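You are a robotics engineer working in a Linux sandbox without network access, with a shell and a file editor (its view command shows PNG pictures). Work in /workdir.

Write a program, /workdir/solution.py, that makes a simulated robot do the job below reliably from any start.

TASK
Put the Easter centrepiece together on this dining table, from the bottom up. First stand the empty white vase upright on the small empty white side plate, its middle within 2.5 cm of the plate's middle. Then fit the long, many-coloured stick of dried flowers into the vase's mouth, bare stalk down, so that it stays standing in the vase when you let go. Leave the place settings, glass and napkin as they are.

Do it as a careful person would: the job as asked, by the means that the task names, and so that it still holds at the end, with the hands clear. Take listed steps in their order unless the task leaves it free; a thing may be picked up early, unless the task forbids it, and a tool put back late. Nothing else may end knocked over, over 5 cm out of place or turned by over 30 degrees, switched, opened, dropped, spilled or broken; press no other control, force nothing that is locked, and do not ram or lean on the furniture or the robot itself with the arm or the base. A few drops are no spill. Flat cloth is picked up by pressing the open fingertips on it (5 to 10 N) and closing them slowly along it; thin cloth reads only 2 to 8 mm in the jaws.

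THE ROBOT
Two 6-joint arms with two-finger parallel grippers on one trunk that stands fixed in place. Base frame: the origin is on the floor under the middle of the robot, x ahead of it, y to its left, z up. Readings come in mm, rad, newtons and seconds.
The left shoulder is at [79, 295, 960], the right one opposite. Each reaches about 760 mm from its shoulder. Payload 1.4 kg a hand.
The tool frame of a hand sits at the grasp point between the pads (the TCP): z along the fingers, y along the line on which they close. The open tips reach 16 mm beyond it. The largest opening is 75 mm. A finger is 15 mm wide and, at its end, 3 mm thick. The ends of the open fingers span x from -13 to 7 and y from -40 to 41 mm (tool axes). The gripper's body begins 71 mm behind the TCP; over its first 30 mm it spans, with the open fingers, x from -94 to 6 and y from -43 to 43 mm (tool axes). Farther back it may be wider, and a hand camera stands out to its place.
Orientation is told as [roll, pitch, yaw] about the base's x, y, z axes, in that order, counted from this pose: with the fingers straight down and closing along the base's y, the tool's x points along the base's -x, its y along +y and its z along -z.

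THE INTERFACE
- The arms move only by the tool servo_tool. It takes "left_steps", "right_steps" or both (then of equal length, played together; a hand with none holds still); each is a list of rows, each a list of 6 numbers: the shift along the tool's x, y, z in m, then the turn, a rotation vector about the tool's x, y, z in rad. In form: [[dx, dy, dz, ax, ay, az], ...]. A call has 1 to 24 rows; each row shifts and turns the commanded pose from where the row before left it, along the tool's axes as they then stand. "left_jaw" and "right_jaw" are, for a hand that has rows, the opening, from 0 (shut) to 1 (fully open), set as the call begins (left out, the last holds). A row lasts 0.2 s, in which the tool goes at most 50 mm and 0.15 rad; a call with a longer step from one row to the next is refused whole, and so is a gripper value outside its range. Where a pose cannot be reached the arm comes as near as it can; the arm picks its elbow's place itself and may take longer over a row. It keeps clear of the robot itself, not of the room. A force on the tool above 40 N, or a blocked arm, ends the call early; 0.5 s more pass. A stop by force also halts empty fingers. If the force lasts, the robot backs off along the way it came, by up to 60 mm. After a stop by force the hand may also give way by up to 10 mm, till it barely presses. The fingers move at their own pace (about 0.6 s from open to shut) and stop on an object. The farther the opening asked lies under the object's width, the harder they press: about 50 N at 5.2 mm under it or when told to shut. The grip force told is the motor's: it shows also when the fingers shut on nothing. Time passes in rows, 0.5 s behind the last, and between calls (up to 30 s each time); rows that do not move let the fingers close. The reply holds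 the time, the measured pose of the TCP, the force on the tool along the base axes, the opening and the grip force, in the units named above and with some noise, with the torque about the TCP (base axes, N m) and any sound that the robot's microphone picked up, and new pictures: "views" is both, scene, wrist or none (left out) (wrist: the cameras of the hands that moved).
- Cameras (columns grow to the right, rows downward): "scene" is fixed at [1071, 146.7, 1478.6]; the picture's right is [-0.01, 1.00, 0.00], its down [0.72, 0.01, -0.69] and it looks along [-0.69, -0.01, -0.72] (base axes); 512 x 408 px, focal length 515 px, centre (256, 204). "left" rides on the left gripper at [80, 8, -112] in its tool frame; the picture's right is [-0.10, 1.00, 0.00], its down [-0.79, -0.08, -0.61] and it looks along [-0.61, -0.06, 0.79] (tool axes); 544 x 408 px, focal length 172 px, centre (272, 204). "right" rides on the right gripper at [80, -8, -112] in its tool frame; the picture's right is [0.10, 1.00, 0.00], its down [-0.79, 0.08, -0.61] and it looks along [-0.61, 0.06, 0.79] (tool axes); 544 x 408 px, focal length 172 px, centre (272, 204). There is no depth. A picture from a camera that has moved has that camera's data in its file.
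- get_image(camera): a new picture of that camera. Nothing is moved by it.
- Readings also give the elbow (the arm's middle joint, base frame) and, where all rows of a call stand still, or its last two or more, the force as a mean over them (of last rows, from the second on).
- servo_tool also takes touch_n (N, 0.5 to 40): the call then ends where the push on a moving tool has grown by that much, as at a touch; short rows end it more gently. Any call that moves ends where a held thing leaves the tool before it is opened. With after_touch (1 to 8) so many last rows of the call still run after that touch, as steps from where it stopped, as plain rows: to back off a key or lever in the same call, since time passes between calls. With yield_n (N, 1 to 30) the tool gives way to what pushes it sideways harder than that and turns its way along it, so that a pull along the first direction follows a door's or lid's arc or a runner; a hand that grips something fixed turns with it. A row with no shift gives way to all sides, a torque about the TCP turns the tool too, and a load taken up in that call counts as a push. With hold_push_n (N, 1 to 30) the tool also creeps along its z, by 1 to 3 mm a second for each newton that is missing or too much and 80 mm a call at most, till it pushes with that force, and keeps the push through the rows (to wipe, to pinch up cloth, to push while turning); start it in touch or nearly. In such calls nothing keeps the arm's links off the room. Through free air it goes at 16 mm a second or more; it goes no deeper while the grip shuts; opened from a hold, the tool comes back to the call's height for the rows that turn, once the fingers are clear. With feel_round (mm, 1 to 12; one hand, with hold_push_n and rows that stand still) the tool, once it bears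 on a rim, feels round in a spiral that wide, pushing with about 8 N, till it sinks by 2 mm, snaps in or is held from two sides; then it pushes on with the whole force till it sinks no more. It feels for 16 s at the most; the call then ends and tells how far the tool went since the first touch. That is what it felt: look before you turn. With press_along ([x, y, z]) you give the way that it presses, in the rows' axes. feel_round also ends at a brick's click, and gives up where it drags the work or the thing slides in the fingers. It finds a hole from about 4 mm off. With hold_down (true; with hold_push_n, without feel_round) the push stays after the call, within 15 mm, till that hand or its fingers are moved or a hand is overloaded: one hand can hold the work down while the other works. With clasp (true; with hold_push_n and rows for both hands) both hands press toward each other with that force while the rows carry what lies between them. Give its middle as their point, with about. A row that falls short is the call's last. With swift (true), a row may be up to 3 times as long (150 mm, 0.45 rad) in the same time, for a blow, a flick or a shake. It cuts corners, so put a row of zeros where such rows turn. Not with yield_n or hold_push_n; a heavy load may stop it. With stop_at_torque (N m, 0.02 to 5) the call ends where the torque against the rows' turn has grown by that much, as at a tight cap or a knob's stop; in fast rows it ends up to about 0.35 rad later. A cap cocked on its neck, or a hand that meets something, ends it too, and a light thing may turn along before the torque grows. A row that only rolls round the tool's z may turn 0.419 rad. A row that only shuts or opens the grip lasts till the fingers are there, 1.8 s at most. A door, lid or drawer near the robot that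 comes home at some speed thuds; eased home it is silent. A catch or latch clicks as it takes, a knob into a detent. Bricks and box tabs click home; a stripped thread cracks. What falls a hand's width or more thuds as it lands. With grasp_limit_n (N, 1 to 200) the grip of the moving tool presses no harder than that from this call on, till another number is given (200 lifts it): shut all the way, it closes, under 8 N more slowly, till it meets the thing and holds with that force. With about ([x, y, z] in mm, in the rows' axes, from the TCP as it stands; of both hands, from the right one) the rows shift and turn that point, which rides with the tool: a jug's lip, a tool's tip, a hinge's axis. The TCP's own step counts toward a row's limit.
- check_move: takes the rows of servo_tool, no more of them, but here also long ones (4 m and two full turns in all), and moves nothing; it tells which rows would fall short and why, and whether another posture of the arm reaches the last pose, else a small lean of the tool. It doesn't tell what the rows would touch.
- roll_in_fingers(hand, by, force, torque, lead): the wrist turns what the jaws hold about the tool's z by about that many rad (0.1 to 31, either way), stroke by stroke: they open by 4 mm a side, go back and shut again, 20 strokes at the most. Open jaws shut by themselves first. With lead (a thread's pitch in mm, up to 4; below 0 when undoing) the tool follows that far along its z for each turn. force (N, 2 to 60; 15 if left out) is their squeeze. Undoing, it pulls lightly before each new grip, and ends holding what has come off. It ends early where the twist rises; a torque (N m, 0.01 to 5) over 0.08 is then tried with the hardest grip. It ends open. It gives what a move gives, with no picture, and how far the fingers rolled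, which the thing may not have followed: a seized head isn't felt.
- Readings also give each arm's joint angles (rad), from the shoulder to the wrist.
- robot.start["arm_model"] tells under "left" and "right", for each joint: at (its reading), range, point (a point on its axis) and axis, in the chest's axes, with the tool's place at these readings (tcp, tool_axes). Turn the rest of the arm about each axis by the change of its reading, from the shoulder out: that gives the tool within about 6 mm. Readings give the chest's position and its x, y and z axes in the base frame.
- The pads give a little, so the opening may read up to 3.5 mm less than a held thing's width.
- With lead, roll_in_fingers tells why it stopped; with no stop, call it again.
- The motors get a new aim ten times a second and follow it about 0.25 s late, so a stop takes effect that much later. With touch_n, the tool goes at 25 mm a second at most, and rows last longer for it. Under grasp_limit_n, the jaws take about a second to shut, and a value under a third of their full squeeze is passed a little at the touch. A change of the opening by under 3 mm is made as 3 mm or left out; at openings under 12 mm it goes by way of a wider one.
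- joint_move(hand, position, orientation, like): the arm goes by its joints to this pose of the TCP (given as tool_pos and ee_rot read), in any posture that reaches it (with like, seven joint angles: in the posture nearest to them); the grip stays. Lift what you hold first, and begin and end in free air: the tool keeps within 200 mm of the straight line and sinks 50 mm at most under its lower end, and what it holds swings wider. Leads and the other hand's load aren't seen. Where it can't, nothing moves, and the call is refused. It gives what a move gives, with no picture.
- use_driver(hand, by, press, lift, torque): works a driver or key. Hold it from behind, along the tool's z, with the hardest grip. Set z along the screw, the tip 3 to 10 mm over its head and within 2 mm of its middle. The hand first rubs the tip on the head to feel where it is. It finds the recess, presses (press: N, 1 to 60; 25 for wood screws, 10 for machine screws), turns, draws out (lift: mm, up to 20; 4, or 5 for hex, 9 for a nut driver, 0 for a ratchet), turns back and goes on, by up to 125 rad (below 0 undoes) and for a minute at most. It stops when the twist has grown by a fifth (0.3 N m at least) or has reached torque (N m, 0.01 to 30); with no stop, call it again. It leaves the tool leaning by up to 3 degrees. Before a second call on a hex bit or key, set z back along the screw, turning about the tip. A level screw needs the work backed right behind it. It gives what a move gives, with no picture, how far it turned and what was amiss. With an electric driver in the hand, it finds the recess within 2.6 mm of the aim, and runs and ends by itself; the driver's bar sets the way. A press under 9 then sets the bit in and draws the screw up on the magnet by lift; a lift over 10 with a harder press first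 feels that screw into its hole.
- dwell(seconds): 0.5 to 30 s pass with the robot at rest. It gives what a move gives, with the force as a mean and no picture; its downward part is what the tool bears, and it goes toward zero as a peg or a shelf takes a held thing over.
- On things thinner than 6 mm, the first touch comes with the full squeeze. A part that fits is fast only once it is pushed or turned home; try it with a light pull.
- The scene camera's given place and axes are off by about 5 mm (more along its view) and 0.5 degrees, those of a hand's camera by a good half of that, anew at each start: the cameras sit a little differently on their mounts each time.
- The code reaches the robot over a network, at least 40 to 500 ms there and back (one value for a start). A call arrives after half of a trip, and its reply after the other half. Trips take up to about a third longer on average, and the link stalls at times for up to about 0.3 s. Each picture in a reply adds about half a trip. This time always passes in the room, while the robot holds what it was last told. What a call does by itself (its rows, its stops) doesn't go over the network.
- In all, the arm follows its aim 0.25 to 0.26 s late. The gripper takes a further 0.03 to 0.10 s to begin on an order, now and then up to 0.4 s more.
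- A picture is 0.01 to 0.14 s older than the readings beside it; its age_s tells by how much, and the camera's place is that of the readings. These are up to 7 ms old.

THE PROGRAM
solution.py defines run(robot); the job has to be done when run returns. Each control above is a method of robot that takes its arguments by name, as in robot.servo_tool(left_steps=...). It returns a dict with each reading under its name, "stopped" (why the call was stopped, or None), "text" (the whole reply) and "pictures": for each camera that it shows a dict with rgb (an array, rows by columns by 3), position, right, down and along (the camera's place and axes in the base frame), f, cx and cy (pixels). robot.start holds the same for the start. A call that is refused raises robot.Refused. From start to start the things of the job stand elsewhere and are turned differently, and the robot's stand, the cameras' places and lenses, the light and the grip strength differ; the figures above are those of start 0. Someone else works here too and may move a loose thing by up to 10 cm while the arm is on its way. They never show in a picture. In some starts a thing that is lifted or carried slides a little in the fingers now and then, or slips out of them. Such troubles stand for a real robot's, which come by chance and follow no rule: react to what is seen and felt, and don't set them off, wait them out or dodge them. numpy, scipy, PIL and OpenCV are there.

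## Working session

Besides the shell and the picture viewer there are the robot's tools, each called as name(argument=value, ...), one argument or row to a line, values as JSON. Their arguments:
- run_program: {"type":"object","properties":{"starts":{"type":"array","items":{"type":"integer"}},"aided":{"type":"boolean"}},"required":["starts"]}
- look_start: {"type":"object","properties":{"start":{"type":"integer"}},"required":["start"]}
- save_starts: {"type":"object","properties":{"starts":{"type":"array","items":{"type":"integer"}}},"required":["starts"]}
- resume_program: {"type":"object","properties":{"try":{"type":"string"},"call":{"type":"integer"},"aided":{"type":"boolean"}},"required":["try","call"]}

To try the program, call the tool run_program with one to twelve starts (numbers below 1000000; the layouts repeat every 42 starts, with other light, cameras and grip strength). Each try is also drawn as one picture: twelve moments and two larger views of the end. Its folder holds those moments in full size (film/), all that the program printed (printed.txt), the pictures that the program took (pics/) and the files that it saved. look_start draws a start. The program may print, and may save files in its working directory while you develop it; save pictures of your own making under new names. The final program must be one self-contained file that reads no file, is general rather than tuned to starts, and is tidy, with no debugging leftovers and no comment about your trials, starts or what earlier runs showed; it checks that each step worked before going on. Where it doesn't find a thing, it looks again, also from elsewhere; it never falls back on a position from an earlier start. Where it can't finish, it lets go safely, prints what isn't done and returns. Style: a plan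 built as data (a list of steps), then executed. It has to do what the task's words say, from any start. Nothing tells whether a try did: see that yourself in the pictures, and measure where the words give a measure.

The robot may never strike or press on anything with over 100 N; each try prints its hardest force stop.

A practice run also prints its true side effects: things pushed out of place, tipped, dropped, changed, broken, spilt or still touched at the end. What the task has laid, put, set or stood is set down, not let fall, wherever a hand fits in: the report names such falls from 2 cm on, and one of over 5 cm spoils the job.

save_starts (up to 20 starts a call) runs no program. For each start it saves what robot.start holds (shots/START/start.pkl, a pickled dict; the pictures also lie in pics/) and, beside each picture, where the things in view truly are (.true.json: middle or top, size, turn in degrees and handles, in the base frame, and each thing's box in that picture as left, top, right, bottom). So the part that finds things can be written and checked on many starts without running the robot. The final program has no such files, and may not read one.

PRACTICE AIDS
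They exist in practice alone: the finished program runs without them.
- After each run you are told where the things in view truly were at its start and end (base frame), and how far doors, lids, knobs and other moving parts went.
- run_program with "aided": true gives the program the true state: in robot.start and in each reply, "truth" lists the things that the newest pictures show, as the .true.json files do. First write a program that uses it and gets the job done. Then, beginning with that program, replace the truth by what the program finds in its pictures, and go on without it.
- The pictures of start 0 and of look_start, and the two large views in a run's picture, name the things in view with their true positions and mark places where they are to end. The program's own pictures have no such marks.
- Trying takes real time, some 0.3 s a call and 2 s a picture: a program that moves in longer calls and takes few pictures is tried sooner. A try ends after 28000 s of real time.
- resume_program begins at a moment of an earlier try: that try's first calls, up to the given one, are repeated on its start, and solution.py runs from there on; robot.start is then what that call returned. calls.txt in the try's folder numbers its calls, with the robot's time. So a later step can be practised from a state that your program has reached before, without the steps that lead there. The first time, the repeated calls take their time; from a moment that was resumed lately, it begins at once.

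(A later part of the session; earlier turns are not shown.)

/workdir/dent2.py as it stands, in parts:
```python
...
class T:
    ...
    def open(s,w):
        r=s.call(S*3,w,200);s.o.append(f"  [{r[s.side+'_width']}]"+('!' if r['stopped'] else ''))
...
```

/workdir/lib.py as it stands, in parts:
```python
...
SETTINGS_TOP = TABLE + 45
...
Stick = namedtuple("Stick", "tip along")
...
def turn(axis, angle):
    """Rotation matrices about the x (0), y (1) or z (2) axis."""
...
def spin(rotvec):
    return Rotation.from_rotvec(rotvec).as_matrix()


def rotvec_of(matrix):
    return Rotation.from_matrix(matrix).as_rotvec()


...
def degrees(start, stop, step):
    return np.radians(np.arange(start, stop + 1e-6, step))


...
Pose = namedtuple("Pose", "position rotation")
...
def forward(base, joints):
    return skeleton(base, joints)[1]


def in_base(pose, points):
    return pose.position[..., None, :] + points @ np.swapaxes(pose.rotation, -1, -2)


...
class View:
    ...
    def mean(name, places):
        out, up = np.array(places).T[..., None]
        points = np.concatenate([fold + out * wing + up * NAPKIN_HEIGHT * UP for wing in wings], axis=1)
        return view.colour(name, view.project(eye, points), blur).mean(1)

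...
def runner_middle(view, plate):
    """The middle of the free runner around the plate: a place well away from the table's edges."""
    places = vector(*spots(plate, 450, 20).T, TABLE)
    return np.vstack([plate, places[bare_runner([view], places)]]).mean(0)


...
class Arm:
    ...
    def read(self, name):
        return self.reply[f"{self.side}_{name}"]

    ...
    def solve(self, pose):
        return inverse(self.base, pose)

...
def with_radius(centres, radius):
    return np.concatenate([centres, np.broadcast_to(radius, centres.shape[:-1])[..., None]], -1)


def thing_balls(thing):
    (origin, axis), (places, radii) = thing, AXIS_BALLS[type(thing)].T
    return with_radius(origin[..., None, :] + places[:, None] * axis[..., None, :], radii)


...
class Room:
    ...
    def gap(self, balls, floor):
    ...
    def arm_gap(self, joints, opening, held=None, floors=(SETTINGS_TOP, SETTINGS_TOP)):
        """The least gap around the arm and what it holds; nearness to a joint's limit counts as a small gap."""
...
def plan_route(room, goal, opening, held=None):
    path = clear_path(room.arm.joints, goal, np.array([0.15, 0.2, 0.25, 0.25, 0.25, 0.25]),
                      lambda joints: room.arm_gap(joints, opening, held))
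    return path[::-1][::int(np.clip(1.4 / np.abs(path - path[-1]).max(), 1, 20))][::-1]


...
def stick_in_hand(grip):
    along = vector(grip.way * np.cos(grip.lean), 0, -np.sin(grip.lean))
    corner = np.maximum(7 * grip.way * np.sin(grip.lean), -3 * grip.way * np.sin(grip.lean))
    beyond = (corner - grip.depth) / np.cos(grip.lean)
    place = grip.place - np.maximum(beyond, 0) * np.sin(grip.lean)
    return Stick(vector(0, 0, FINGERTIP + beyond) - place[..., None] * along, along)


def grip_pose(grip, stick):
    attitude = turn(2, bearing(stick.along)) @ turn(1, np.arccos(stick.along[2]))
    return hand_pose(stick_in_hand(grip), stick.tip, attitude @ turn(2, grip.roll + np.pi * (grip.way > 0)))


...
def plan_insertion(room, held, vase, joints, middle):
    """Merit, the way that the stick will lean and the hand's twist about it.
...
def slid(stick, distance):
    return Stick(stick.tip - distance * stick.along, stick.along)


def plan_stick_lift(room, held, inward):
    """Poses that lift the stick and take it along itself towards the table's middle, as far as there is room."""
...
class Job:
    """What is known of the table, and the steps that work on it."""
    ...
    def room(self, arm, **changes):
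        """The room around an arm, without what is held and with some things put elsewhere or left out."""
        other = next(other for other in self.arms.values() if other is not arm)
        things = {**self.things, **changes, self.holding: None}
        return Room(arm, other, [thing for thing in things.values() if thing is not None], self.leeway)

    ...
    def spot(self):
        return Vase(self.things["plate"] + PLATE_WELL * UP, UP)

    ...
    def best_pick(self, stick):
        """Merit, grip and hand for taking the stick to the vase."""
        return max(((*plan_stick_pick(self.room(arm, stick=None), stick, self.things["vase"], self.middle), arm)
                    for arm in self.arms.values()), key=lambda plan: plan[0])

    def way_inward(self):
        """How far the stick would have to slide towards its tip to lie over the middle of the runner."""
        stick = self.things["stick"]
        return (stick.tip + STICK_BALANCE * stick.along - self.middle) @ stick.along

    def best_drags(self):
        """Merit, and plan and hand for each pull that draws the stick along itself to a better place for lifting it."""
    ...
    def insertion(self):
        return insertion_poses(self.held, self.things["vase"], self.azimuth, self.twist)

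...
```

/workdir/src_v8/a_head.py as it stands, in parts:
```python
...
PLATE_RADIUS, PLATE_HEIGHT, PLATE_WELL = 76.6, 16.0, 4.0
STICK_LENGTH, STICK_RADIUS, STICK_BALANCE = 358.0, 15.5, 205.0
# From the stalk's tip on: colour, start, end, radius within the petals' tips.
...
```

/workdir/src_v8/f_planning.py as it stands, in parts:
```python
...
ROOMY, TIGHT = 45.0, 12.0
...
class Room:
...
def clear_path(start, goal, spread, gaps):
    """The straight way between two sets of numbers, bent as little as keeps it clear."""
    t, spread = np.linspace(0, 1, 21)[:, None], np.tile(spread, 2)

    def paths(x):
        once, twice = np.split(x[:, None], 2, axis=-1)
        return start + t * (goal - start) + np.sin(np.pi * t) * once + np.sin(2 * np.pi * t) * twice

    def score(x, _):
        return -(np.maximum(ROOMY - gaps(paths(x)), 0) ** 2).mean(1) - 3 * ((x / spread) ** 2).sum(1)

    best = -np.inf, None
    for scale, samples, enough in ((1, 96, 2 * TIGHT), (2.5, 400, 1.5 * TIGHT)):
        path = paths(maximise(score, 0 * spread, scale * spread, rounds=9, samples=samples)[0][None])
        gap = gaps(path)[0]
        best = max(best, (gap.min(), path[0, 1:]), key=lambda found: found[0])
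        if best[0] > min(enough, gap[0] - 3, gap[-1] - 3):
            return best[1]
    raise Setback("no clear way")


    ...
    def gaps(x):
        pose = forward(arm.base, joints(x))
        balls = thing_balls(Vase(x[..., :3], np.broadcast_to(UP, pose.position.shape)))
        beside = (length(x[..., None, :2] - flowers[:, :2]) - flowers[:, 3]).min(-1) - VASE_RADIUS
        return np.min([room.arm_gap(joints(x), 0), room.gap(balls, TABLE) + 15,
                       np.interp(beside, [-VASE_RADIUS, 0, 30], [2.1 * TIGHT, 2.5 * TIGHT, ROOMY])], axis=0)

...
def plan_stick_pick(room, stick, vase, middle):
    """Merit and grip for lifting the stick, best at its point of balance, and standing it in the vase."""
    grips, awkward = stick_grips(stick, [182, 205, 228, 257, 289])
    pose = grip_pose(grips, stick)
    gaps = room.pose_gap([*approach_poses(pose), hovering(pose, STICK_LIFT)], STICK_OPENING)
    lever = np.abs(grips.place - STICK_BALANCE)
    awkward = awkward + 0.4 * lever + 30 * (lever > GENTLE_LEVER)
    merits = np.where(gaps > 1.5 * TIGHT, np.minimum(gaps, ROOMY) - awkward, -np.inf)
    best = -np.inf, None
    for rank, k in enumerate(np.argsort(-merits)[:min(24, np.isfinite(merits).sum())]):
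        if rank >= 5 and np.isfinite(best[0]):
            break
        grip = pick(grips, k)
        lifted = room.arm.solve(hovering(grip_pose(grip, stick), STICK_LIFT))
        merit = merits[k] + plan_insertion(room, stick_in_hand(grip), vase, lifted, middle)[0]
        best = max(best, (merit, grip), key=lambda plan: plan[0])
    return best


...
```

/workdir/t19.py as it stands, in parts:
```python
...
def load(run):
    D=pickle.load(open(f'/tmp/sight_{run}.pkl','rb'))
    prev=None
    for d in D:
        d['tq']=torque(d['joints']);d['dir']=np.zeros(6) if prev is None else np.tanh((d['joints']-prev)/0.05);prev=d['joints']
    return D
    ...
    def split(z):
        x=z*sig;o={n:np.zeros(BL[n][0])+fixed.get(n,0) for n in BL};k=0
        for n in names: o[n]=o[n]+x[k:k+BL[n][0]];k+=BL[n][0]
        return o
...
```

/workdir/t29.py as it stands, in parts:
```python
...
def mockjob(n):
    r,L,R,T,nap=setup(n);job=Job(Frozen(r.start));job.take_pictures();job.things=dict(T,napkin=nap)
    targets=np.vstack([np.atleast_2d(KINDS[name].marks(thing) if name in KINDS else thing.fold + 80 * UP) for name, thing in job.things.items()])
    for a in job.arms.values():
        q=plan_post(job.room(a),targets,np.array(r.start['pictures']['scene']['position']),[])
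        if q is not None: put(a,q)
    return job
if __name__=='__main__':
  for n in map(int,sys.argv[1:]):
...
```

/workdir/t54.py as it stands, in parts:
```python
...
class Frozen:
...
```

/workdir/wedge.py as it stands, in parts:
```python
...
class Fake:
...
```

```bash
cd /workdir && cat > t64.py <<'E'
"""cache states after the stick's lift, for all layouts"""
from t29 import *
import lib
b0=lib.bare_runner;out={}
for n in map(int,sys.argv[2:]):
    lib.bare_runner=b0
    job=mockjob(n);job.things['vase']=job.spot();job.middle=runner_middle([v for v in job.views if v.camera=='scene'][0],job.things['plate'])
    st=job.things['stick'];lib.bare_runner=lambda views,p:(p-st.tip)@st.along<280
    m,dr=job.best_drags()
    for (g,gl,D),a in dr: job.things['stick']=slid(job.things['stick'],D)
    m,g,a=job.best_pick(job.things['stick'])
    posts={s:x.joints for s,x in job.arms.items()}
    put(a,a.solve(grip_pose(g,job.things['stick'])));job.holding='stick';held=stick_in_hand(g)
    P=plan_stick_lift(job.room(a),held,job.way_inward())[-1]
    out[n]=dict(side=a.side,posts=posts,q=a.solve(P),grip=g,things=job.things,middle=job.middle)
pickle.dump(out,open(sys.argv[1],'wb'))
E
(python3 t64.py /tmp/s0.pkl $(seq 0 20) & python3 t64.py /tmp/s1.pkl $(seq 21 41); wait)
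cat > t65.py <<'E'
"""true least gap along the executed raise"""
from t29 import *
S={**pickle.load(open('/tmp/s0.pkl','rb')),**pickle.load(open('/tmp/s1.pkl','rb'))}
def fine(arm,q0,path):
    out=[]
    for a,b in zip([q0,*path],path):
        A,B=forward(arm.base,a),forward(arm.base,b);t=np.linspace(0,1,13)[1:,None]
        out.append(arm.solve(Pose(A.position+t*(B.position-A.position),spin(t*rotvec_of(B.rotation@A.rotation.T))@A.rotation)))
    return np.concatenate(out)
def stick_gap(room,q,held):
    b=thing_balls(held);return room.gap(with_radius(in_base(forward(room.arm.base,q),b[:,:3]),b[:,3]),SETTINGS_TOP)
def jobof(n):
    s=S[n];r=Fake(n);job=Job(Frozen(r.start));job.things=dict(s['things']);job.middle=s['middle'];job.holding='stick'
    for k,a in job.arms.items(): put(a,s['posts'][k])
    job.arm=job.arms[s['side']];put(job.arm,s['q']);job.held=stick_in_hand(s['grip']);return job
if __name__=='__main__':
  for n in map(int,sys.argv[1:]):
    job=jobof(n);a=job.arm;room=job.room(a);o=[];h0=job.held
    for sw in (0,0.1,-0.1):
        job.held=Stick(turn(1,sw)@h0.tip,turn(1,sw)@h0.along)
        m,job.azimuth,job.twist=plan_insertion(room,job.held,job.things['vase'],a.joints,job.middle)
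        if not np.isfinite(m): o.append('| none');continue
        t0=time.time()
        try: path=job.route_over_vase() if hasattr(job,'route_over_vase') else plan_route(room,a.solve(job.insertion()[0]),0,job.held)
        except Setback as e: o.append(f'| {e}');continue
        dt=time.time()-t0;q=fine(a,a.joints,path);g=stick_gap(room,q,job.held)
        o.append(f'| m {m:.0f} az {np.degrees(job.azimuth):.0f} stick {stick_gap(room,np.array(path),job.held).min():.0f}>{g.min():.0f}@{g.argmin()/len(g):.2f} arm {room.arm_gap(q,0).min():.0f} {dt:.1f}s')
    print(n,a.side[0],*o,flush=True)
E
(python3 t65.py $(seq 0 20) > /tmp/o0 & python3 t65.py $(seq 21 41) > /tmp/o1; wait); cat /tmp/o0 /tmp/o1
```

```text
0 l | m 36 az 30 stick 40>33@0.00 arm 65 0.3s | m 36 az 30 stick 40>34@0.00 arm 65 0.3s | m 38 az 45 stick 40>34@0.00 arm 66 0.3s
1 l | m 36 az 30 stick 40>40@1.00 arm 45 0.3s | m 36 az 30 stick 40>40@1.00 arm 46 0.3s | m 37 az 30 stick 40>40@1.00 arm 45 0.3s
2 l | m 16 az 30 stick 40>34@0.00 arm 28 0.3s | m 20 az 45 stick 40>33@0.00 arm 47 0.2s | m 1 az 240 stick 39>37@0.00 arm 32 0.2s
3 l | m 36 az 30 stick 35>31@0.03 arm 25 0.2s | m 35 az 45 stick 36>35@0.00 arm 25 0.3s | m 37 az 30 stick 40>33@0.00 arm 25 0.2s
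4 l | m 37 az 45 stick 40>24@0.00 arm 58 0.2s | m 36 az 30 stick 40>24@0.00 arm 62 0.2s | m 38 az 30 stick 40>23@0.00 arm 57 0.2s
5 l | m 16 az 30 stick 40>40@1.00 arm 28 0.2s | m 20 az 45 stick 40>39@0.00 arm 45 0.3s | m 1 az 240 stick 40>40@1.00 arm 32 0.2s
6 l | m 37 az 30 stick 40>40@1.00 arm 43 0.2s | m 37 az 45 stick 40>40@1.00 arm 43 0.2s | m 38 az 15 stick 40>40@1.00 arm 43 0.3s
7 l | m 37 az 45 stick 40>22@0.00 arm 61 0.3s | m 36 az 60 stick 40>24@0.00 arm 60 0.2s | m 38 az 45 stick 40>21@0.00 arm 60 0.3s
8 l | m 36 az 45 stick 40>40@1.00 arm 54 0.3s | m 36 az 60 stick 40>40@1.00 arm 54 0.3s | m 37 az 45 stick 40>40@1.00 arm 54 0.3s
9 l | m 37 az 45 stick 33>10@0.97 arm 22 0.3s | m 36 az 30 stick 36>29@0.00 arm 22 0.3s | m 37 az 60 stick 35>11@0.97 arm 22 0.3s
10 l | m 36 az 30 stick 35>31@0.03 arm 25 0.3s | m 36 az 45 stick 36>35@0.00 arm 25 0.3s | m 38 az 30 stick 40>33@0.00 arm 25 0.3s
11 l | m 37 az 45 stick 33>10@0.97 arm 22 0.3s | m 37 az 30 stick 36>29@0.00 arm 22 0.3s | m 37 az 60 stick 35>11@0.97 arm 22 0.3s
12 l | m 36 az 30 stick 40>40@1.00 arm 54 0.3s | m 36 az 30 stick 40>40@1.00 arm 54 0.3s | m 38 az 30 stick 40>40@1.00 arm 54 0.3s
13 l | m 37 az 45 stick 40>23@0.00 arm 59 0.3s | m 36 az 30 stick 40>24@0.00 arm 62 0.3s | m 38 az 30 stick 40>22@0.00 arm 57 0.3s
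14 l | m 37 az 45 stick 40>26@0.00 arm 64 0.3s | m 36 az 30 stick 40>26@0.00 arm 65 0.3s | m 38 az 30 stick 40>27@0.00 arm 56 0.3s
15 l | m 36 az 30 stick 40>40@1.00 arm 51 0.3s | m 36 az 30 stick 40>40@1.00 arm 51 0.3s | m 37 az 30 stick 40>40@1.00 arm 51 0.3s
16 l | m 36 az 30 stick 40>34@0.00 arm 57 0.3s | m 36 az 30 stick 40>35@0.00 arm 59 0.3s | m 38 az 30 stick 40>35@0.00 arm 59 0.3s
17 l | m 36 az 30 stick 40>40@1.00 arm 44 0.3s | m 36 az 30 stick 40>40@1.00 arm 44 0.3s | m 37 az 30 stick 40>40@1.00 arm 44 0.3s
18 l | m 36 az 30 stick 40>33@0.00 arm 65 0.3s | m 36 az 30 stick 40>33@0.00 arm 65 0.3s | m 38 az 15 stick 40>33@0.00 arm 55 0.3s
19 l | m 16 az 30 stick 40>23@0.00 arm 28 0.3s | m 19 az 45 stick 40>22@0.00 arm 47 0.3s | m 1 az 240 stick 39>26@0.00 arm 32 0.3s
20 l | m 36 az 30 stick 40>40@1.00 arm 53 0.3s | m 36 az 30 stick 40>40@1.00 arm 53 0.3s | m 38 az 30 stick 40>40@1.00 arm 53 0.3s
21 l | m 36 az 45 stick 40>39@0.00 arm 55 0.3s | m 36 az 30 stick 40>40@1.00 arm 55 0.3s | m 38 az 30 stick 40>40@0.00 arm 55 0.3s
22 l | m 37 az 30 stick 40>25@0.00 arm 65 0.3s | m 37 az 30 stick 40>26@0.00 arm 65 0.3s | m 38 az 15 stick 40>26@0.00 arm 63 0.3s
23 l | m 36 az 30 stick 40>40@1.00 arm 59 0.3s | m 36 az 30 stick 40>40@1.00 arm 59 0.2s | m 38 az 15 stick 40>40@1.00 arm 58 0.2s
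24 l | m 37 az 30 stick 40>36@0.00 arm 65 0.2s | m 36 az 30 stick 40>37@0.00 arm 66 0.2s | m 38 az 15 stick 40>36@0.00 arm 49 0.2s
25 l | m 37 az 30 stick 40>32@0.00 arm 57 0.2s | m 36 az 30 stick 40>34@0.00 arm 61 0.2s | m 38 az 30 stick 40>33@0.00 arm 60 0.2s
26 l | m 16 az 45 stick 40>22@0.00 arm 36 0.2s | m 19 az 45 stick 40>21@0.00 arm 44 0.2s | m 1 az 240 stick 40>25@0.00 arm 32 0.2s
27 l | m 36 az 45 stick 40>40@0.00 arm 55 0.3s | m 36 az 45 stick 40>40@1.00 arm 52 0.2s | m 37 az 30 stick 40>40@1.00 arm 55 0.3s
28 l | m 37 az 30 stick 40>32@0.00 arm 66 0.3s | m 36 az 30 stick 40>32@0.00 arm 66 0.3s | m 38 az 15 stick 40>32@0.00 arm 59 0.3s
29 l | m 36 az 30 stick 40>40@1.00 arm 44 0.2s | m 36 az 30 stick 40>40@1.00 arm 45 0.3s | m 38 az 15 stick 40>40@1.00 arm 42 0.3s
30 l | m 37 az 45 stick 33>10@0.97 arm 22 0.3s | m 36 az 30 stick 36>29@0.00 arm 22 0.3s | m 37 az 60 stick 35>11@0.97 arm 22 0.3s
31 l | m 36 az 30 stick 40>40@1.00 arm 51 0.3s | m 36 az 30 stick 40>40@1.00 arm 51 0.3s | m 38 az 30 stick 40>40@1.00 arm 51 0.3s
32 l | m 14 az 45 stick 40>40@1.00 arm 24 0.3s | m 13 az 60 stick 40>40@1.00 arm 32 0.3s | m 19 az 45 stick 40>40@1.00 arm 41 0.3s
33 l | m 36 az 30 stick 40>40@1.00 arm 46 0.3s | m 36 az 45 stick 40>40@1.00 arm 45 0.3s | m 37 az 30 stick 40>40@1.00 arm 46 0.3s
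34 l | m 36 az 30 stick 40>40@0.00 arm 60 0.3s | m 36 az 30 stick 40>40@1.00 arm 62 0.3s | m 38 az 15 stick 40>40@0.00 arm 52 0.3s
35 l | m 36 az 30 stick 40>40@0.00 arm 60 0.3s | m 36 az 30 stick 40>40@1.00 arm 62 0.3s | m 38 az 45 stick 40>40@1.00 arm 61 0.3s
36 l | m 37 az 45 stick 33>10@0.97 arm 22 0.3s | m 37 az 30 stick 36>29@0.00 arm 22 0.3s | m 37 az 60 stick 35>11@0.97 arm 22 0.3s
37 l | m 36 az 30 stick 40>28@0.00 arm 66 0.3s | m 36 az 30 stick 40>29@0.00 arm 65 0.3s | m 38 az 45 stick 40>28@0.00 arm 66 0.3s
38 l | m 36 az 30 stick 40>40@1.00 arm 49 0.3s | m 36 az 30 stick 40>40@1.00 arm 49 0.3s | m 37 az 30 stick 40>40@1.00 arm 49 0.3s
39 l | m 36 az 30 stick 35>31@0.03 arm 25 0.3s | m 35 az 45 stick 36>35@0.00 arm 25 0.3s | m 37 az 30 stick 40>33@0.00 arm 25 0.3s
40 l | m 37 az 45 stick 33>10@0.97 arm 22 0.3s | m 37 az 30 stick 36>29@0.00 arm 22 0.3s | m 37 az 60 stick 35>11@0.97 arm 22 0.3s
41 l | m 37 az 45 stick 33>10@0.97 arm 22 0.3s | m 36 az 30 stick 36>29@0.00 arm 22 0.2s | m 37 az 60 stick 35>11@0.97 arm 22 0.3s
```

```bash
cd /workdir && python3 - <<'E'
p='src/f_planning.py';s=open(p).read()
s=s.replace('''    t, spread = np.linspace(0, 1, 21)[:, None], np.tile(spread, 2)
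''','''    t, spread = np.linspace(0, 1, 81)[:, None], np.tile(spread, 2)
''')
s=s.replace('''        return -(np.maximum(ROOMY - gaps(paths(x)), 0) ** 2).mean(1) - 3 * ((x / spread) ** 2).sum(1)
''','''        return -(np.maximum(ROOMY - gaps(paths(x)), 0) ** 2).mean(1) - 3 * ((x / spread) ** 2).sum(1)
''')
s=s.replace("best = max(best, (gap.min(), path[0, 1:]), key","best = max(best, (gap.min(), path[0, 4::4]), key")
open(p,'w').write(s)
E
sh build.sh; python3 t65.py 9 3 2 4 7 19 32 1 0
```

```text
9 l | m 37 az 45 stick 40>27@0.00 arm 22 0.9s | m 36 az 30 stick 40>30@0.00 arm 22 0.9s | m 37 az 60 stick 40>26@0.00 arm 22 0.9s
3 l | m 36 az 30 stick 39>32@0.00 arm 25 0.9s | m 35 az 45 stick 36>35@0.00 arm 25 0.9s | m 37 az 30 stick 40>34@0.00 arm 25 0.9s
2 l | m 16 az 30 stick 40>35@0.00 arm 28 0.9s | m 20 az 45 stick 40>33@0.00 arm 47 0.9s | m 1 az 240 stick 40>38@0.00 arm 32 0.9s
4 l | m 37 az 45 stick 40>23@0.00 arm 61 0.9s | m 36 az 30 stick 40>24@0.00 arm 62 0.9s | m 38 az 30 stick 40>23@0.00 arm 62 0.9s
7 l | m 37 az 45 stick 40>22@0.00 arm 60 0.9s | m 36 az 60 stick 40>23@0.00 arm 61 0.9s | m 38 az 45 stick 40>22@0.00 arm 61 0.9s
19 l | m 16 az 30 stick 40>24@0.00 arm 28 1.0s | m 19 az 45 stick 40>22@0.00 arm 47 0.9s | m 1 az 240 stick 40>26@0.00 arm 32 1.0s
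32 l | m 14 az 45 stick 40>39@0.97 arm 24 0.9s | m 13 az 60 stick 40>40@1.00 arm 32 0.9s | m 19 az 45 stick 40>40@1.00 arm 41 0.9s
1 l | m 36 az 30 stick 40>40@1.00 arm 45 1.0s | m 36 az 30 stick 40>40@1.00 arm 45 1.0s | m 37 az 30 stick 40>40@1.00 arm 45 0.9s
0 l | m 36 az 30 stick 40>33@0.00 arm 65 1.0s | m 36 az 30 stick 40>34@0.00 arm 66 0.9s | m 38 az 45 stick 40>34@0.00 arm 66 0.9s
```

```bash
cd /workdir && for r in 154 155 156 158 160; do echo $r; ls runs/113_start$r/pics | grep scene.png | cut -c1-3 | tr '\n' ' '; echo; done; cat > mp.py <<'E'
import sys
from PIL import Image
a=sys.argv[1:]
W=Image.new('RGB',(512+544*2,408*len(a)))
for i,n in enumerate(a):
    r,n=n.split(':');x=0
    for c in ('scene','left','right'):
        im=Image.open(f'runs/{r}/pics/{int(n):03d}_{c}.png');W.paste(im,(x,408*i));x+=im.width
W.resize((W.width*3//4,W.height*3//4)).save('/tmp/a.png')
E
```

```text
154
000 001 006 009 012 021 026 038 041 044 046 057 060 063 065 110 126 128 130 132 185 191 197 206 209 
155
000 001 006 009 011 020 026 037 040 043 045 056 059 062 064 108 124 126 128 130 190 196 202 211 214 
156
000 001 006 009 012 036 042 056 059 062 064 075 078 081 083 148 150 152 154 206 208 210 212 273 280 286 295 297 
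158
000 001 006 009 014 018 021 023 033 039 051 054 057 059 070 073 076 078 110 118 120 122 124 186 194 200 209 213 
160
000 001 006 009 012 030 035 049 052 055 057 068 071 074 076 122 124 126 128 180 186 192 201 204 
```

```bash
cd /workdir && python3 mp.py 113_start154:110 113_start155:108 113_start154:185 113_start160:180
```

```text
(no output)
```

View /tmp/a.png

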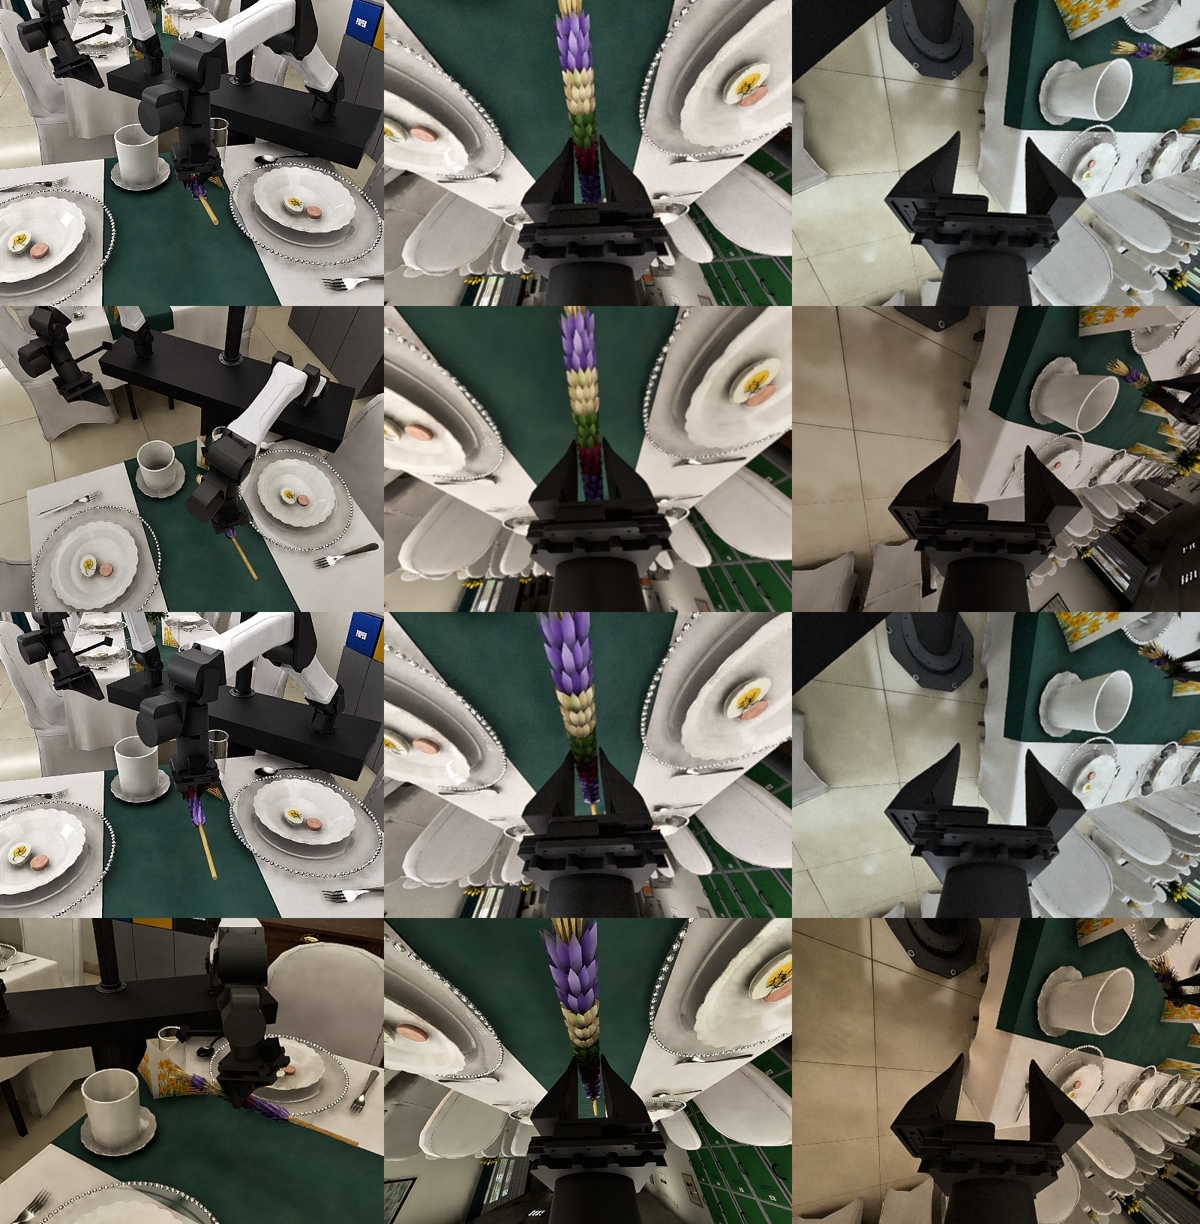

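```bash
cd /workdir && cat > sw.py <<'E'
import glob,re,pickle,numpy as np
rows=[]
for d in sorted(glob.glob('runs/*/dev.txt')):
    t=open(d).read().split('\n')
    for i,l in enumerate(t):
        if ' lift_stick ' in l:
            h=[x for x in t[max(0,i-2):i] if 'HELD' in x and ' s ' in x]
            if not h: continue
            m=re.search(r's (\d+) w ([\d.]+) tilt (\d+) \[[^]]*\] err \[([^]]*)\] \S+ \[([^]]*)\]',h[0])
            if not m: continue
            n=int(re.match(r'#(\d+)',l)[1]);side='left' if ' left ' in l else 'right'
            try:
                L=pickle.load(open(d.replace('dev.txt','log.pkl'),'rb'));g=np.mean([r[side+'_finger_force'] for _,_,r in L[n-6:n]])
            except Exception: g=-1
            z=[float(x) for x in m[5].split(',')]
            rows.append((int(m[1]),float(m[2]),round(g,1),int(m[3]),z[1]-z[0],d[5:-8]))
for r in sorted(rows): print(*r)
E
python3 sw.py | awk '$3<2.2' | column -c 200
```

```text
bash: column: command not found
```

```bash
cd /workdir && python3 sw.py | sed 's/_start/:/' | paste - - -
```

```text
174 25.1 2.4 89 37.0 095:213	183 20.4 5.8 89 38.0 020:9	185 28.1 4.5 89 47.0 020:3
190 26.1 5.8 90 34.0 076:3	191 26.2 5.1 89 34.0 042:3	197 27.6 0.5 129 256.0 104:240
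199 26.1 3.4 91 50.0 014:6	201 22.5 5.2 89 52.0 017:6	201 23.7 3.2 91 35.0 020:9
201 25.4 4.9 90 33.0 077:205	202 25.6 6.2 90 32.0 077:206	203 24.2 5.5 89 32.0 096:209
203 24.4 1.6 87 33.0 098:123	203 26.0 4.2 90 31.0 077:201	203 28.8 1.7 90 33.0 104:232
203 29.0 1.4 90 44.0 108:135	203 29.2 1.1 95 66.0 104:231	204 25.0 6.0 86 36.0 077:204
204 26.0 4.5 90 33.0 043:101	204 26.9 4.1 88 33.0 020:0	204 26.9 4.2 90 33.0 095:217
204 28.8 1.5 89 36.0 112:135	204 28.8 1.8 90 32.0 095:218	204 29.2 1.5 90 33.0 098:126
204 29.2 1.6 89 33.0 108:148	204 30.0 1.2 94 56.0 108:133	204 30.0 1.4 92 40.0 112:133
204 30.1 2.1 113 163.0 111:142	204 30.2 0.8 90 32.0 112:148	205 20.7 6.1 91 42.0 025:101
205 23.8 3.6 90 34.0 098:121	205 24.5 6.3 90 34.0 020:3	205 25.4 4.9 89 35.0 086:211
205 26.1 2.2 92 37.0 107:143	205 26.2 2.5 96 77.0 098:124	205 28.6 2.1 89 34.0 077:202
205 28.8 1.8 90 31.0 112:142	205 28.9 1.7 94 63.0 104:123	205 28.9 1.9 89 34.0 104:235
205 29.3 1.6 91 32.0 104:230	205 29.5 1.4 91 32.0 108:142	205 29.6 1.1 121 223.0 112:131
205 29.7 0.9 90 32.0 104:237	206 25.9 5.2 86 34.0 075:9	206 29.2 1.6 91 32.0 098:127
206 29.7 1.3 91 33.0 107:141	207 25.2 3.9 90 34.0 096:209	207 25.6 3.3 90 34.0 096:208
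207 27.9 3.7 91 32.0 077:203	207 28.1 3.1 89 38.0 086:216	207 28.4 1.5 91 32.0 104:234
207 28.8 1.6 89 33.0 112:144	207 29.1 4.6 89 45.0 022:1	207 29.3 1.4 89 33.0 108:144
207 29.8 3.3 89 42.0 077:200	207 30.8 1.4 100 104.0 112:144	208 26.2 5.0 91 33.0 075:11
208 26.3 5.6 89 32.0 086:208	208 26.7 4.6 89 39.0 076:6	208 27.2 1.5 89 34.0 095:208
208 28.7 1.4 90 34.0 104:233	209 25.4 2.9 89 35.0 095:209	209 25.4 3.8 90 35.0 096:208
209 26.2 5.1 90 33.0 086:210	209 29.1 4.2 90 47.0 075:6	209 29.2 1.4 89 34.0 104:238
209 29.4 1.2 94 61.0 108:131	209 29.6 1.5 91 34.0 104:236	209 29.7 1.3 94 61.0 096:216
210 25.7 2.3 96 83.0 098:128	210 26.7 4.7 90 32.0 095:216	210 27.3 3.6 91 33.0 104:128
210 29.0 1.5 89 35.0 096:216	210 32.2 1.0 92 54.0 098:128	211 18.6 5.8 90 36.0 086:213
211 26.0 4.8 90 32.0 086:200	212 28.3 5.8 91 44.0 075:3	212 29.1 1.5 91 32.0 098:128
214 23.9 4.9 90 36.0 086:213	215 24.0 8.6 90 31.0 023:6	217 25.8 5.5 90 34.0 086:212
229 21.1 4.6 89 33.0 086:209	231 28.8 3.2 91 43.0 095:213	254 24.5 2.7 89 40.0 112:142
262 28.5 4.7 90 46.0 112:148	288 25.4 2.1 88 49.0 104:240	291 26.8 3.6 87 31.0 014:2
292 26.1 4.9 90 34.0 022:30	292 26.3 4.6 88 32.0 022:9	294 28.1 2.3 55 240.0 014:2
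295 23.1 5.2 89 37.0 017:30		
```

```bash
cd /workdir && sed -i 's/STICK_LENGTH, STICK_RADIUS, STICK_BALANCE = 358.0, 15.5, 205.0/STICK_LENGTH, STICK_RADIUS, STICK_BALANCE = 358.0, 15.5, 222.0/' src/a_head.py && sed -i 's/stick_grips(stick, \[182, 205, 228, 257, 289\])/stick_grips(stick, STICK_BALANCE + np.array([-40, -17, 0, 17, 40, 67]))/' src/f_planning.py && grep -n "STICK_BALANCE" src/*.py && sh build.sh && (python3 t36.py $(seq 0 20) > /tmp/o0 & python3 t36.py $(seq 21 41) > /tmp/o1; wait); cat /tmp/o0 /tmp/o1
```

```text
src/a_head.py:24:STICK_LENGTH, STICK_RADIUS, STICK_BALANCE = 358.0, 15.5, 222.0
src/c_vision.py:152:    end_on = 0.7 * ramp(dot(unit(to_eye - STICK_BALANCE * along), along), 0.5, 0.75)[..., None] * (along[:, 2:, None] > 0.5)
src/c_vision.py:269:    return Stick(vector(x[..., 0], x[..., 1], TABLE + STICK_RADIUS) - STICK_BALANCE * along, along)
src/c_vision.py:277:        seeds.append(np.c_[(places[index] + (STICK_BALANCE - (start + end) / 2) * heading(angle))[:, :2], angle])
src/c_vision.py:291:        return Stick(x[..., :3] - STICK_BALANCE * along, along)
src/c_vision.py:292:    ends = flat.tip + (STICK_BALANCE + np.array([[[-80]], [[80]]])) * flat.along
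src/c_vision.py:319:        if (propped.tip + STICK_BALANCE * propped.along)[2] > TABLE + STICK_RADIUS + 12:
src/d_rig.py:23:                  lambda stick: np.r_[(stick.tip + STICK_BALANCE * stick.along)[:2], bearing(stick.along)],
src/f_planning.py:305:    grips, awkward = stick_grips(stick, STICK_BALANCE + np.array([-40, -17, 0, 17, 40, 67]))
src/f_planning.py:308:    lever = np.abs(grips.place - STICK_BALANCE)
src/g_job.py:292:        return (stick.tip + STICK_BALANCE * stick.along - self.middle) @ stick.along
src/g_job.py:371:        if not untried or abs(self.grip.place - STICK_BALANCE) > GENTLE_LEVER:
0 2.1s | drag 240 l gap 28 s130 w1 ln-20 ro0>28 | pick l 75 s222.0 w-1 ln10 ro0 gap 39 in -20
1 2.0s | drag 240 l gap 23 s130 w1 ln-20 ro10>28 | pick l 76 s222.0 w-1 ln10 ro0 gap 39 in 5
2 2.1s | drag 240 l gap 23 s130 w1 ln-20 ro10>28 | pick l 59 s222.0 w1 ln20 ro0 gap 51 in -17
3 1.7s | drag 210 l gap 25 s130 w1 ln-20 ro20>22 | pick l 57 s222.0 w-1 ln10 ro0 gap 21 in 18
4 2.0s | drag 240 l gap 23 s130 w1 ln-20 ro10>28 | pick l 75 s222.0 w-1 ln10 ro0 gap 39 in -40
5 2.0s | drag 240 l gap 23 s130 w1 ln-20 ro10>28 | pick l 59 s222.0 w1 ln20 ro0 gap 51 in -8
6 1.7s | drag 240 l gap 13 s130 w1 ln-10 ro20>38 | pick l 72 s205.0 w1 ln30 ro0 gap 46 in 19
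7 1.9s | drag 240 l gap 23 s130 w1 ln-20 ro10>28 | pick l 75 s222.0 w-1 ln10 ro0 gap 39 in -42
8 1.9s | drag 240 l gap 23 s130 w1 ln-20 ro10>28 | pick l 75 s222.0 w-1 ln10 ro0 gap 39 in -10
9 1.8s | drag 240 l gap 13 s145 w1 ln-20 ro20>28 | pick l 52 s222.0 w-1 ln10 ro20 gap 31 in 3
10 1.7s | drag 210 l gap 25 s130 w1 ln-20 ro20>22 | pick l 57 s222.0 w-1 ln10 ro0 gap 21 in 13
11 1.8s | drag 240 l gap 13 s145 w1 ln-20 ro20>28 | pick l 52 s222.0 w-1 ln10 ro20 gap 31 in -24
12 1.9s | drag 240 l gap 23 s130 w1 ln-20 ro10>28 | pick l 76 s222.0 w-1 ln10 ro0 gap 39 in -9
13 2.0s | drag 240 l gap 23 s130 w1 ln-20 ro10>28 | pick l 76 s222.0 w-1 ln10 ro0 gap 39 in -40
14 2.0s | drag 240 l gap 23 s130 w1 ln-20 ro10>28 | pick l 76 s222.0 w-1 ln10 ro0 gap 39 in -35
15 1.9s | drag 240 l gap 23 s130 w1 ln-20 ro10>28 | pick l 76 s222.0 w-1 ln10 ro0 gap 39 in -4
16 2.0s | drag 240 l gap 23 s130 w1 ln-20 ro10>28 | pick l 76 s222.0 w-1 ln10 ro0 gap 39 in -19
17 2.0s | drag 240 l gap 23 s130 w1 ln-20 ro10>28 | pick l 76 s222.0 w-1 ln10 ro0 gap 39 in 7
18 2.0s | drag 240 l gap 28 s130 w1 ln-20 ro0>28 | pick l 76 s222.0 w-1 ln10 ro0 gap 39 in -21
19 2.0s | drag 240 l gap 23 s130 w1 ln-20 ro10>28 | pick l 59 s222.0 w1 ln20 ro0 gap 51 in -38
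20 2.0s | drag 240 l gap 23 s130 w1 ln-20 ro10>28 | pick l 76 s222.0 w-1 ln10 ro0 gap 39 in -7
21 2.0s | drag 240 l gap 23 s130 w1 ln-20 ro10>28 | pick l 76 s222.0 w-1 ln10 ro0 gap 39 in -12
22 1.9s | drag 210 l gap 28 s130 w1 ln-20 ro0>22 | pick l 73 s222.0 w-1 ln0 ro0 gap 39 in -4
23 2.1s | drag 240 l gap 28 s130 w1 ln-20 ro0>28 | pick l 76 s222.0 w-1 ln10 ro0 gap 39 in -9
24 2.1s | drag 240 l gap 28 s130 w1 ln-20 ro0>28 | pick l 76 s222.0 w-1 ln10 ro0 gap 39 in -17
25 2.0s | drag 240 l gap 23 s130 w1 ln-20 ro10>28 | pick l 76 s222.0 w-1 ln10 ro0 gap 39 in -22
26 2.0s | drag 240 l gap 23 s130 w1 ln-20 ro10>28 | pick l 59 s222.0 w1 ln20 ro0 gap 51 in -41
27 1.9s | drag 240 l gap 23 s130 w1 ln-20 ro10>28 | pick l 75 s222.0 w-1 ln10 ro0 gap 39 in -11
28 2.0s | drag 240 l gap 28 s130 w1 ln-20 ro0>28 | pick l 76 s222.0 w-1 ln10 ro0 gap 39 in -23
29 2.0s | drag 240 l gap 28 s130 w1 ln-20 ro0>28 | pick l 76 s222.0 w-1 ln10 ro0 gap 39 in 3
30 1.8s | drag 240 l gap 13 s145 w1 ln-20 ro20>28 | pick l 52 s222.0 w-1 ln10 ro20 gap 31 in -22
31 1.9s | drag 240 l gap 23 s130 w1 ln-20 ro10>28 | pick l 76 s222.0 w-1 ln10 ro0 gap 39 in -5
32 2.0s | drag 240 l gap 23 s130 w1 ln-20 ro10>28 | pick l 59 s222.0 w1 ln20 ro0 gap 51 in 6
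33 1.9s | drag 240 l gap 23 s130 w1 ln-20 ro10>28 | pick l 76 s222.0 w-1 ln10 ro0 gap 39 in 4
34 2.1s | drag 240 l gap 28 s130 w1 ln-20 ro0>28 | pick l 76 s222.0 w-1 ln10 ro0 gap 39 in -11
35 2.1s | drag 240 l gap 28 s130 w1 ln-20 ro0>28 | pick l 76 s222.0 w-1 ln10 ro0 gap 39 in -11
36 1.8s | drag 240 l gap 13 s145 w1 ln-20 ro20>28 | pick l 52 s222.0 w-1 ln10 ro20 gap 31 in -7
37 1.9s | drag 210 l gap 28 s130 w1 ln-20 ro0>22 | pick l 72 s222.0 w-1 ln0 ro0 gap 39 in 1
38 2.0s | drag 240 l gap 23 s130 w1 ln-20 ro10>28 | pick l 76 s222.0 w-1 ln10 ro0 gap 39 in -1
39 1.7s | drag 210 l gap 25 s130 w1 ln-20 ro20>22 | pick l 57 s222.0 w-1 ln10 ro0 gap 21 in -30
40 1.8s | drag 240 l gap 13 s145 w1 ln-20 ro20>28 | pick l 52 s222.0 w-1 ln10 ro20 gap 31 in -24
41 1.8s | drag 240 l gap 13 s145 w1 ln-20 ro20>28 | pick l 52 s222.0 w-1 ln10 ro20 gap 31 in -32
```

```bash
cd /workdir && cp dev.py solution.py
```

```text
(no output)
```

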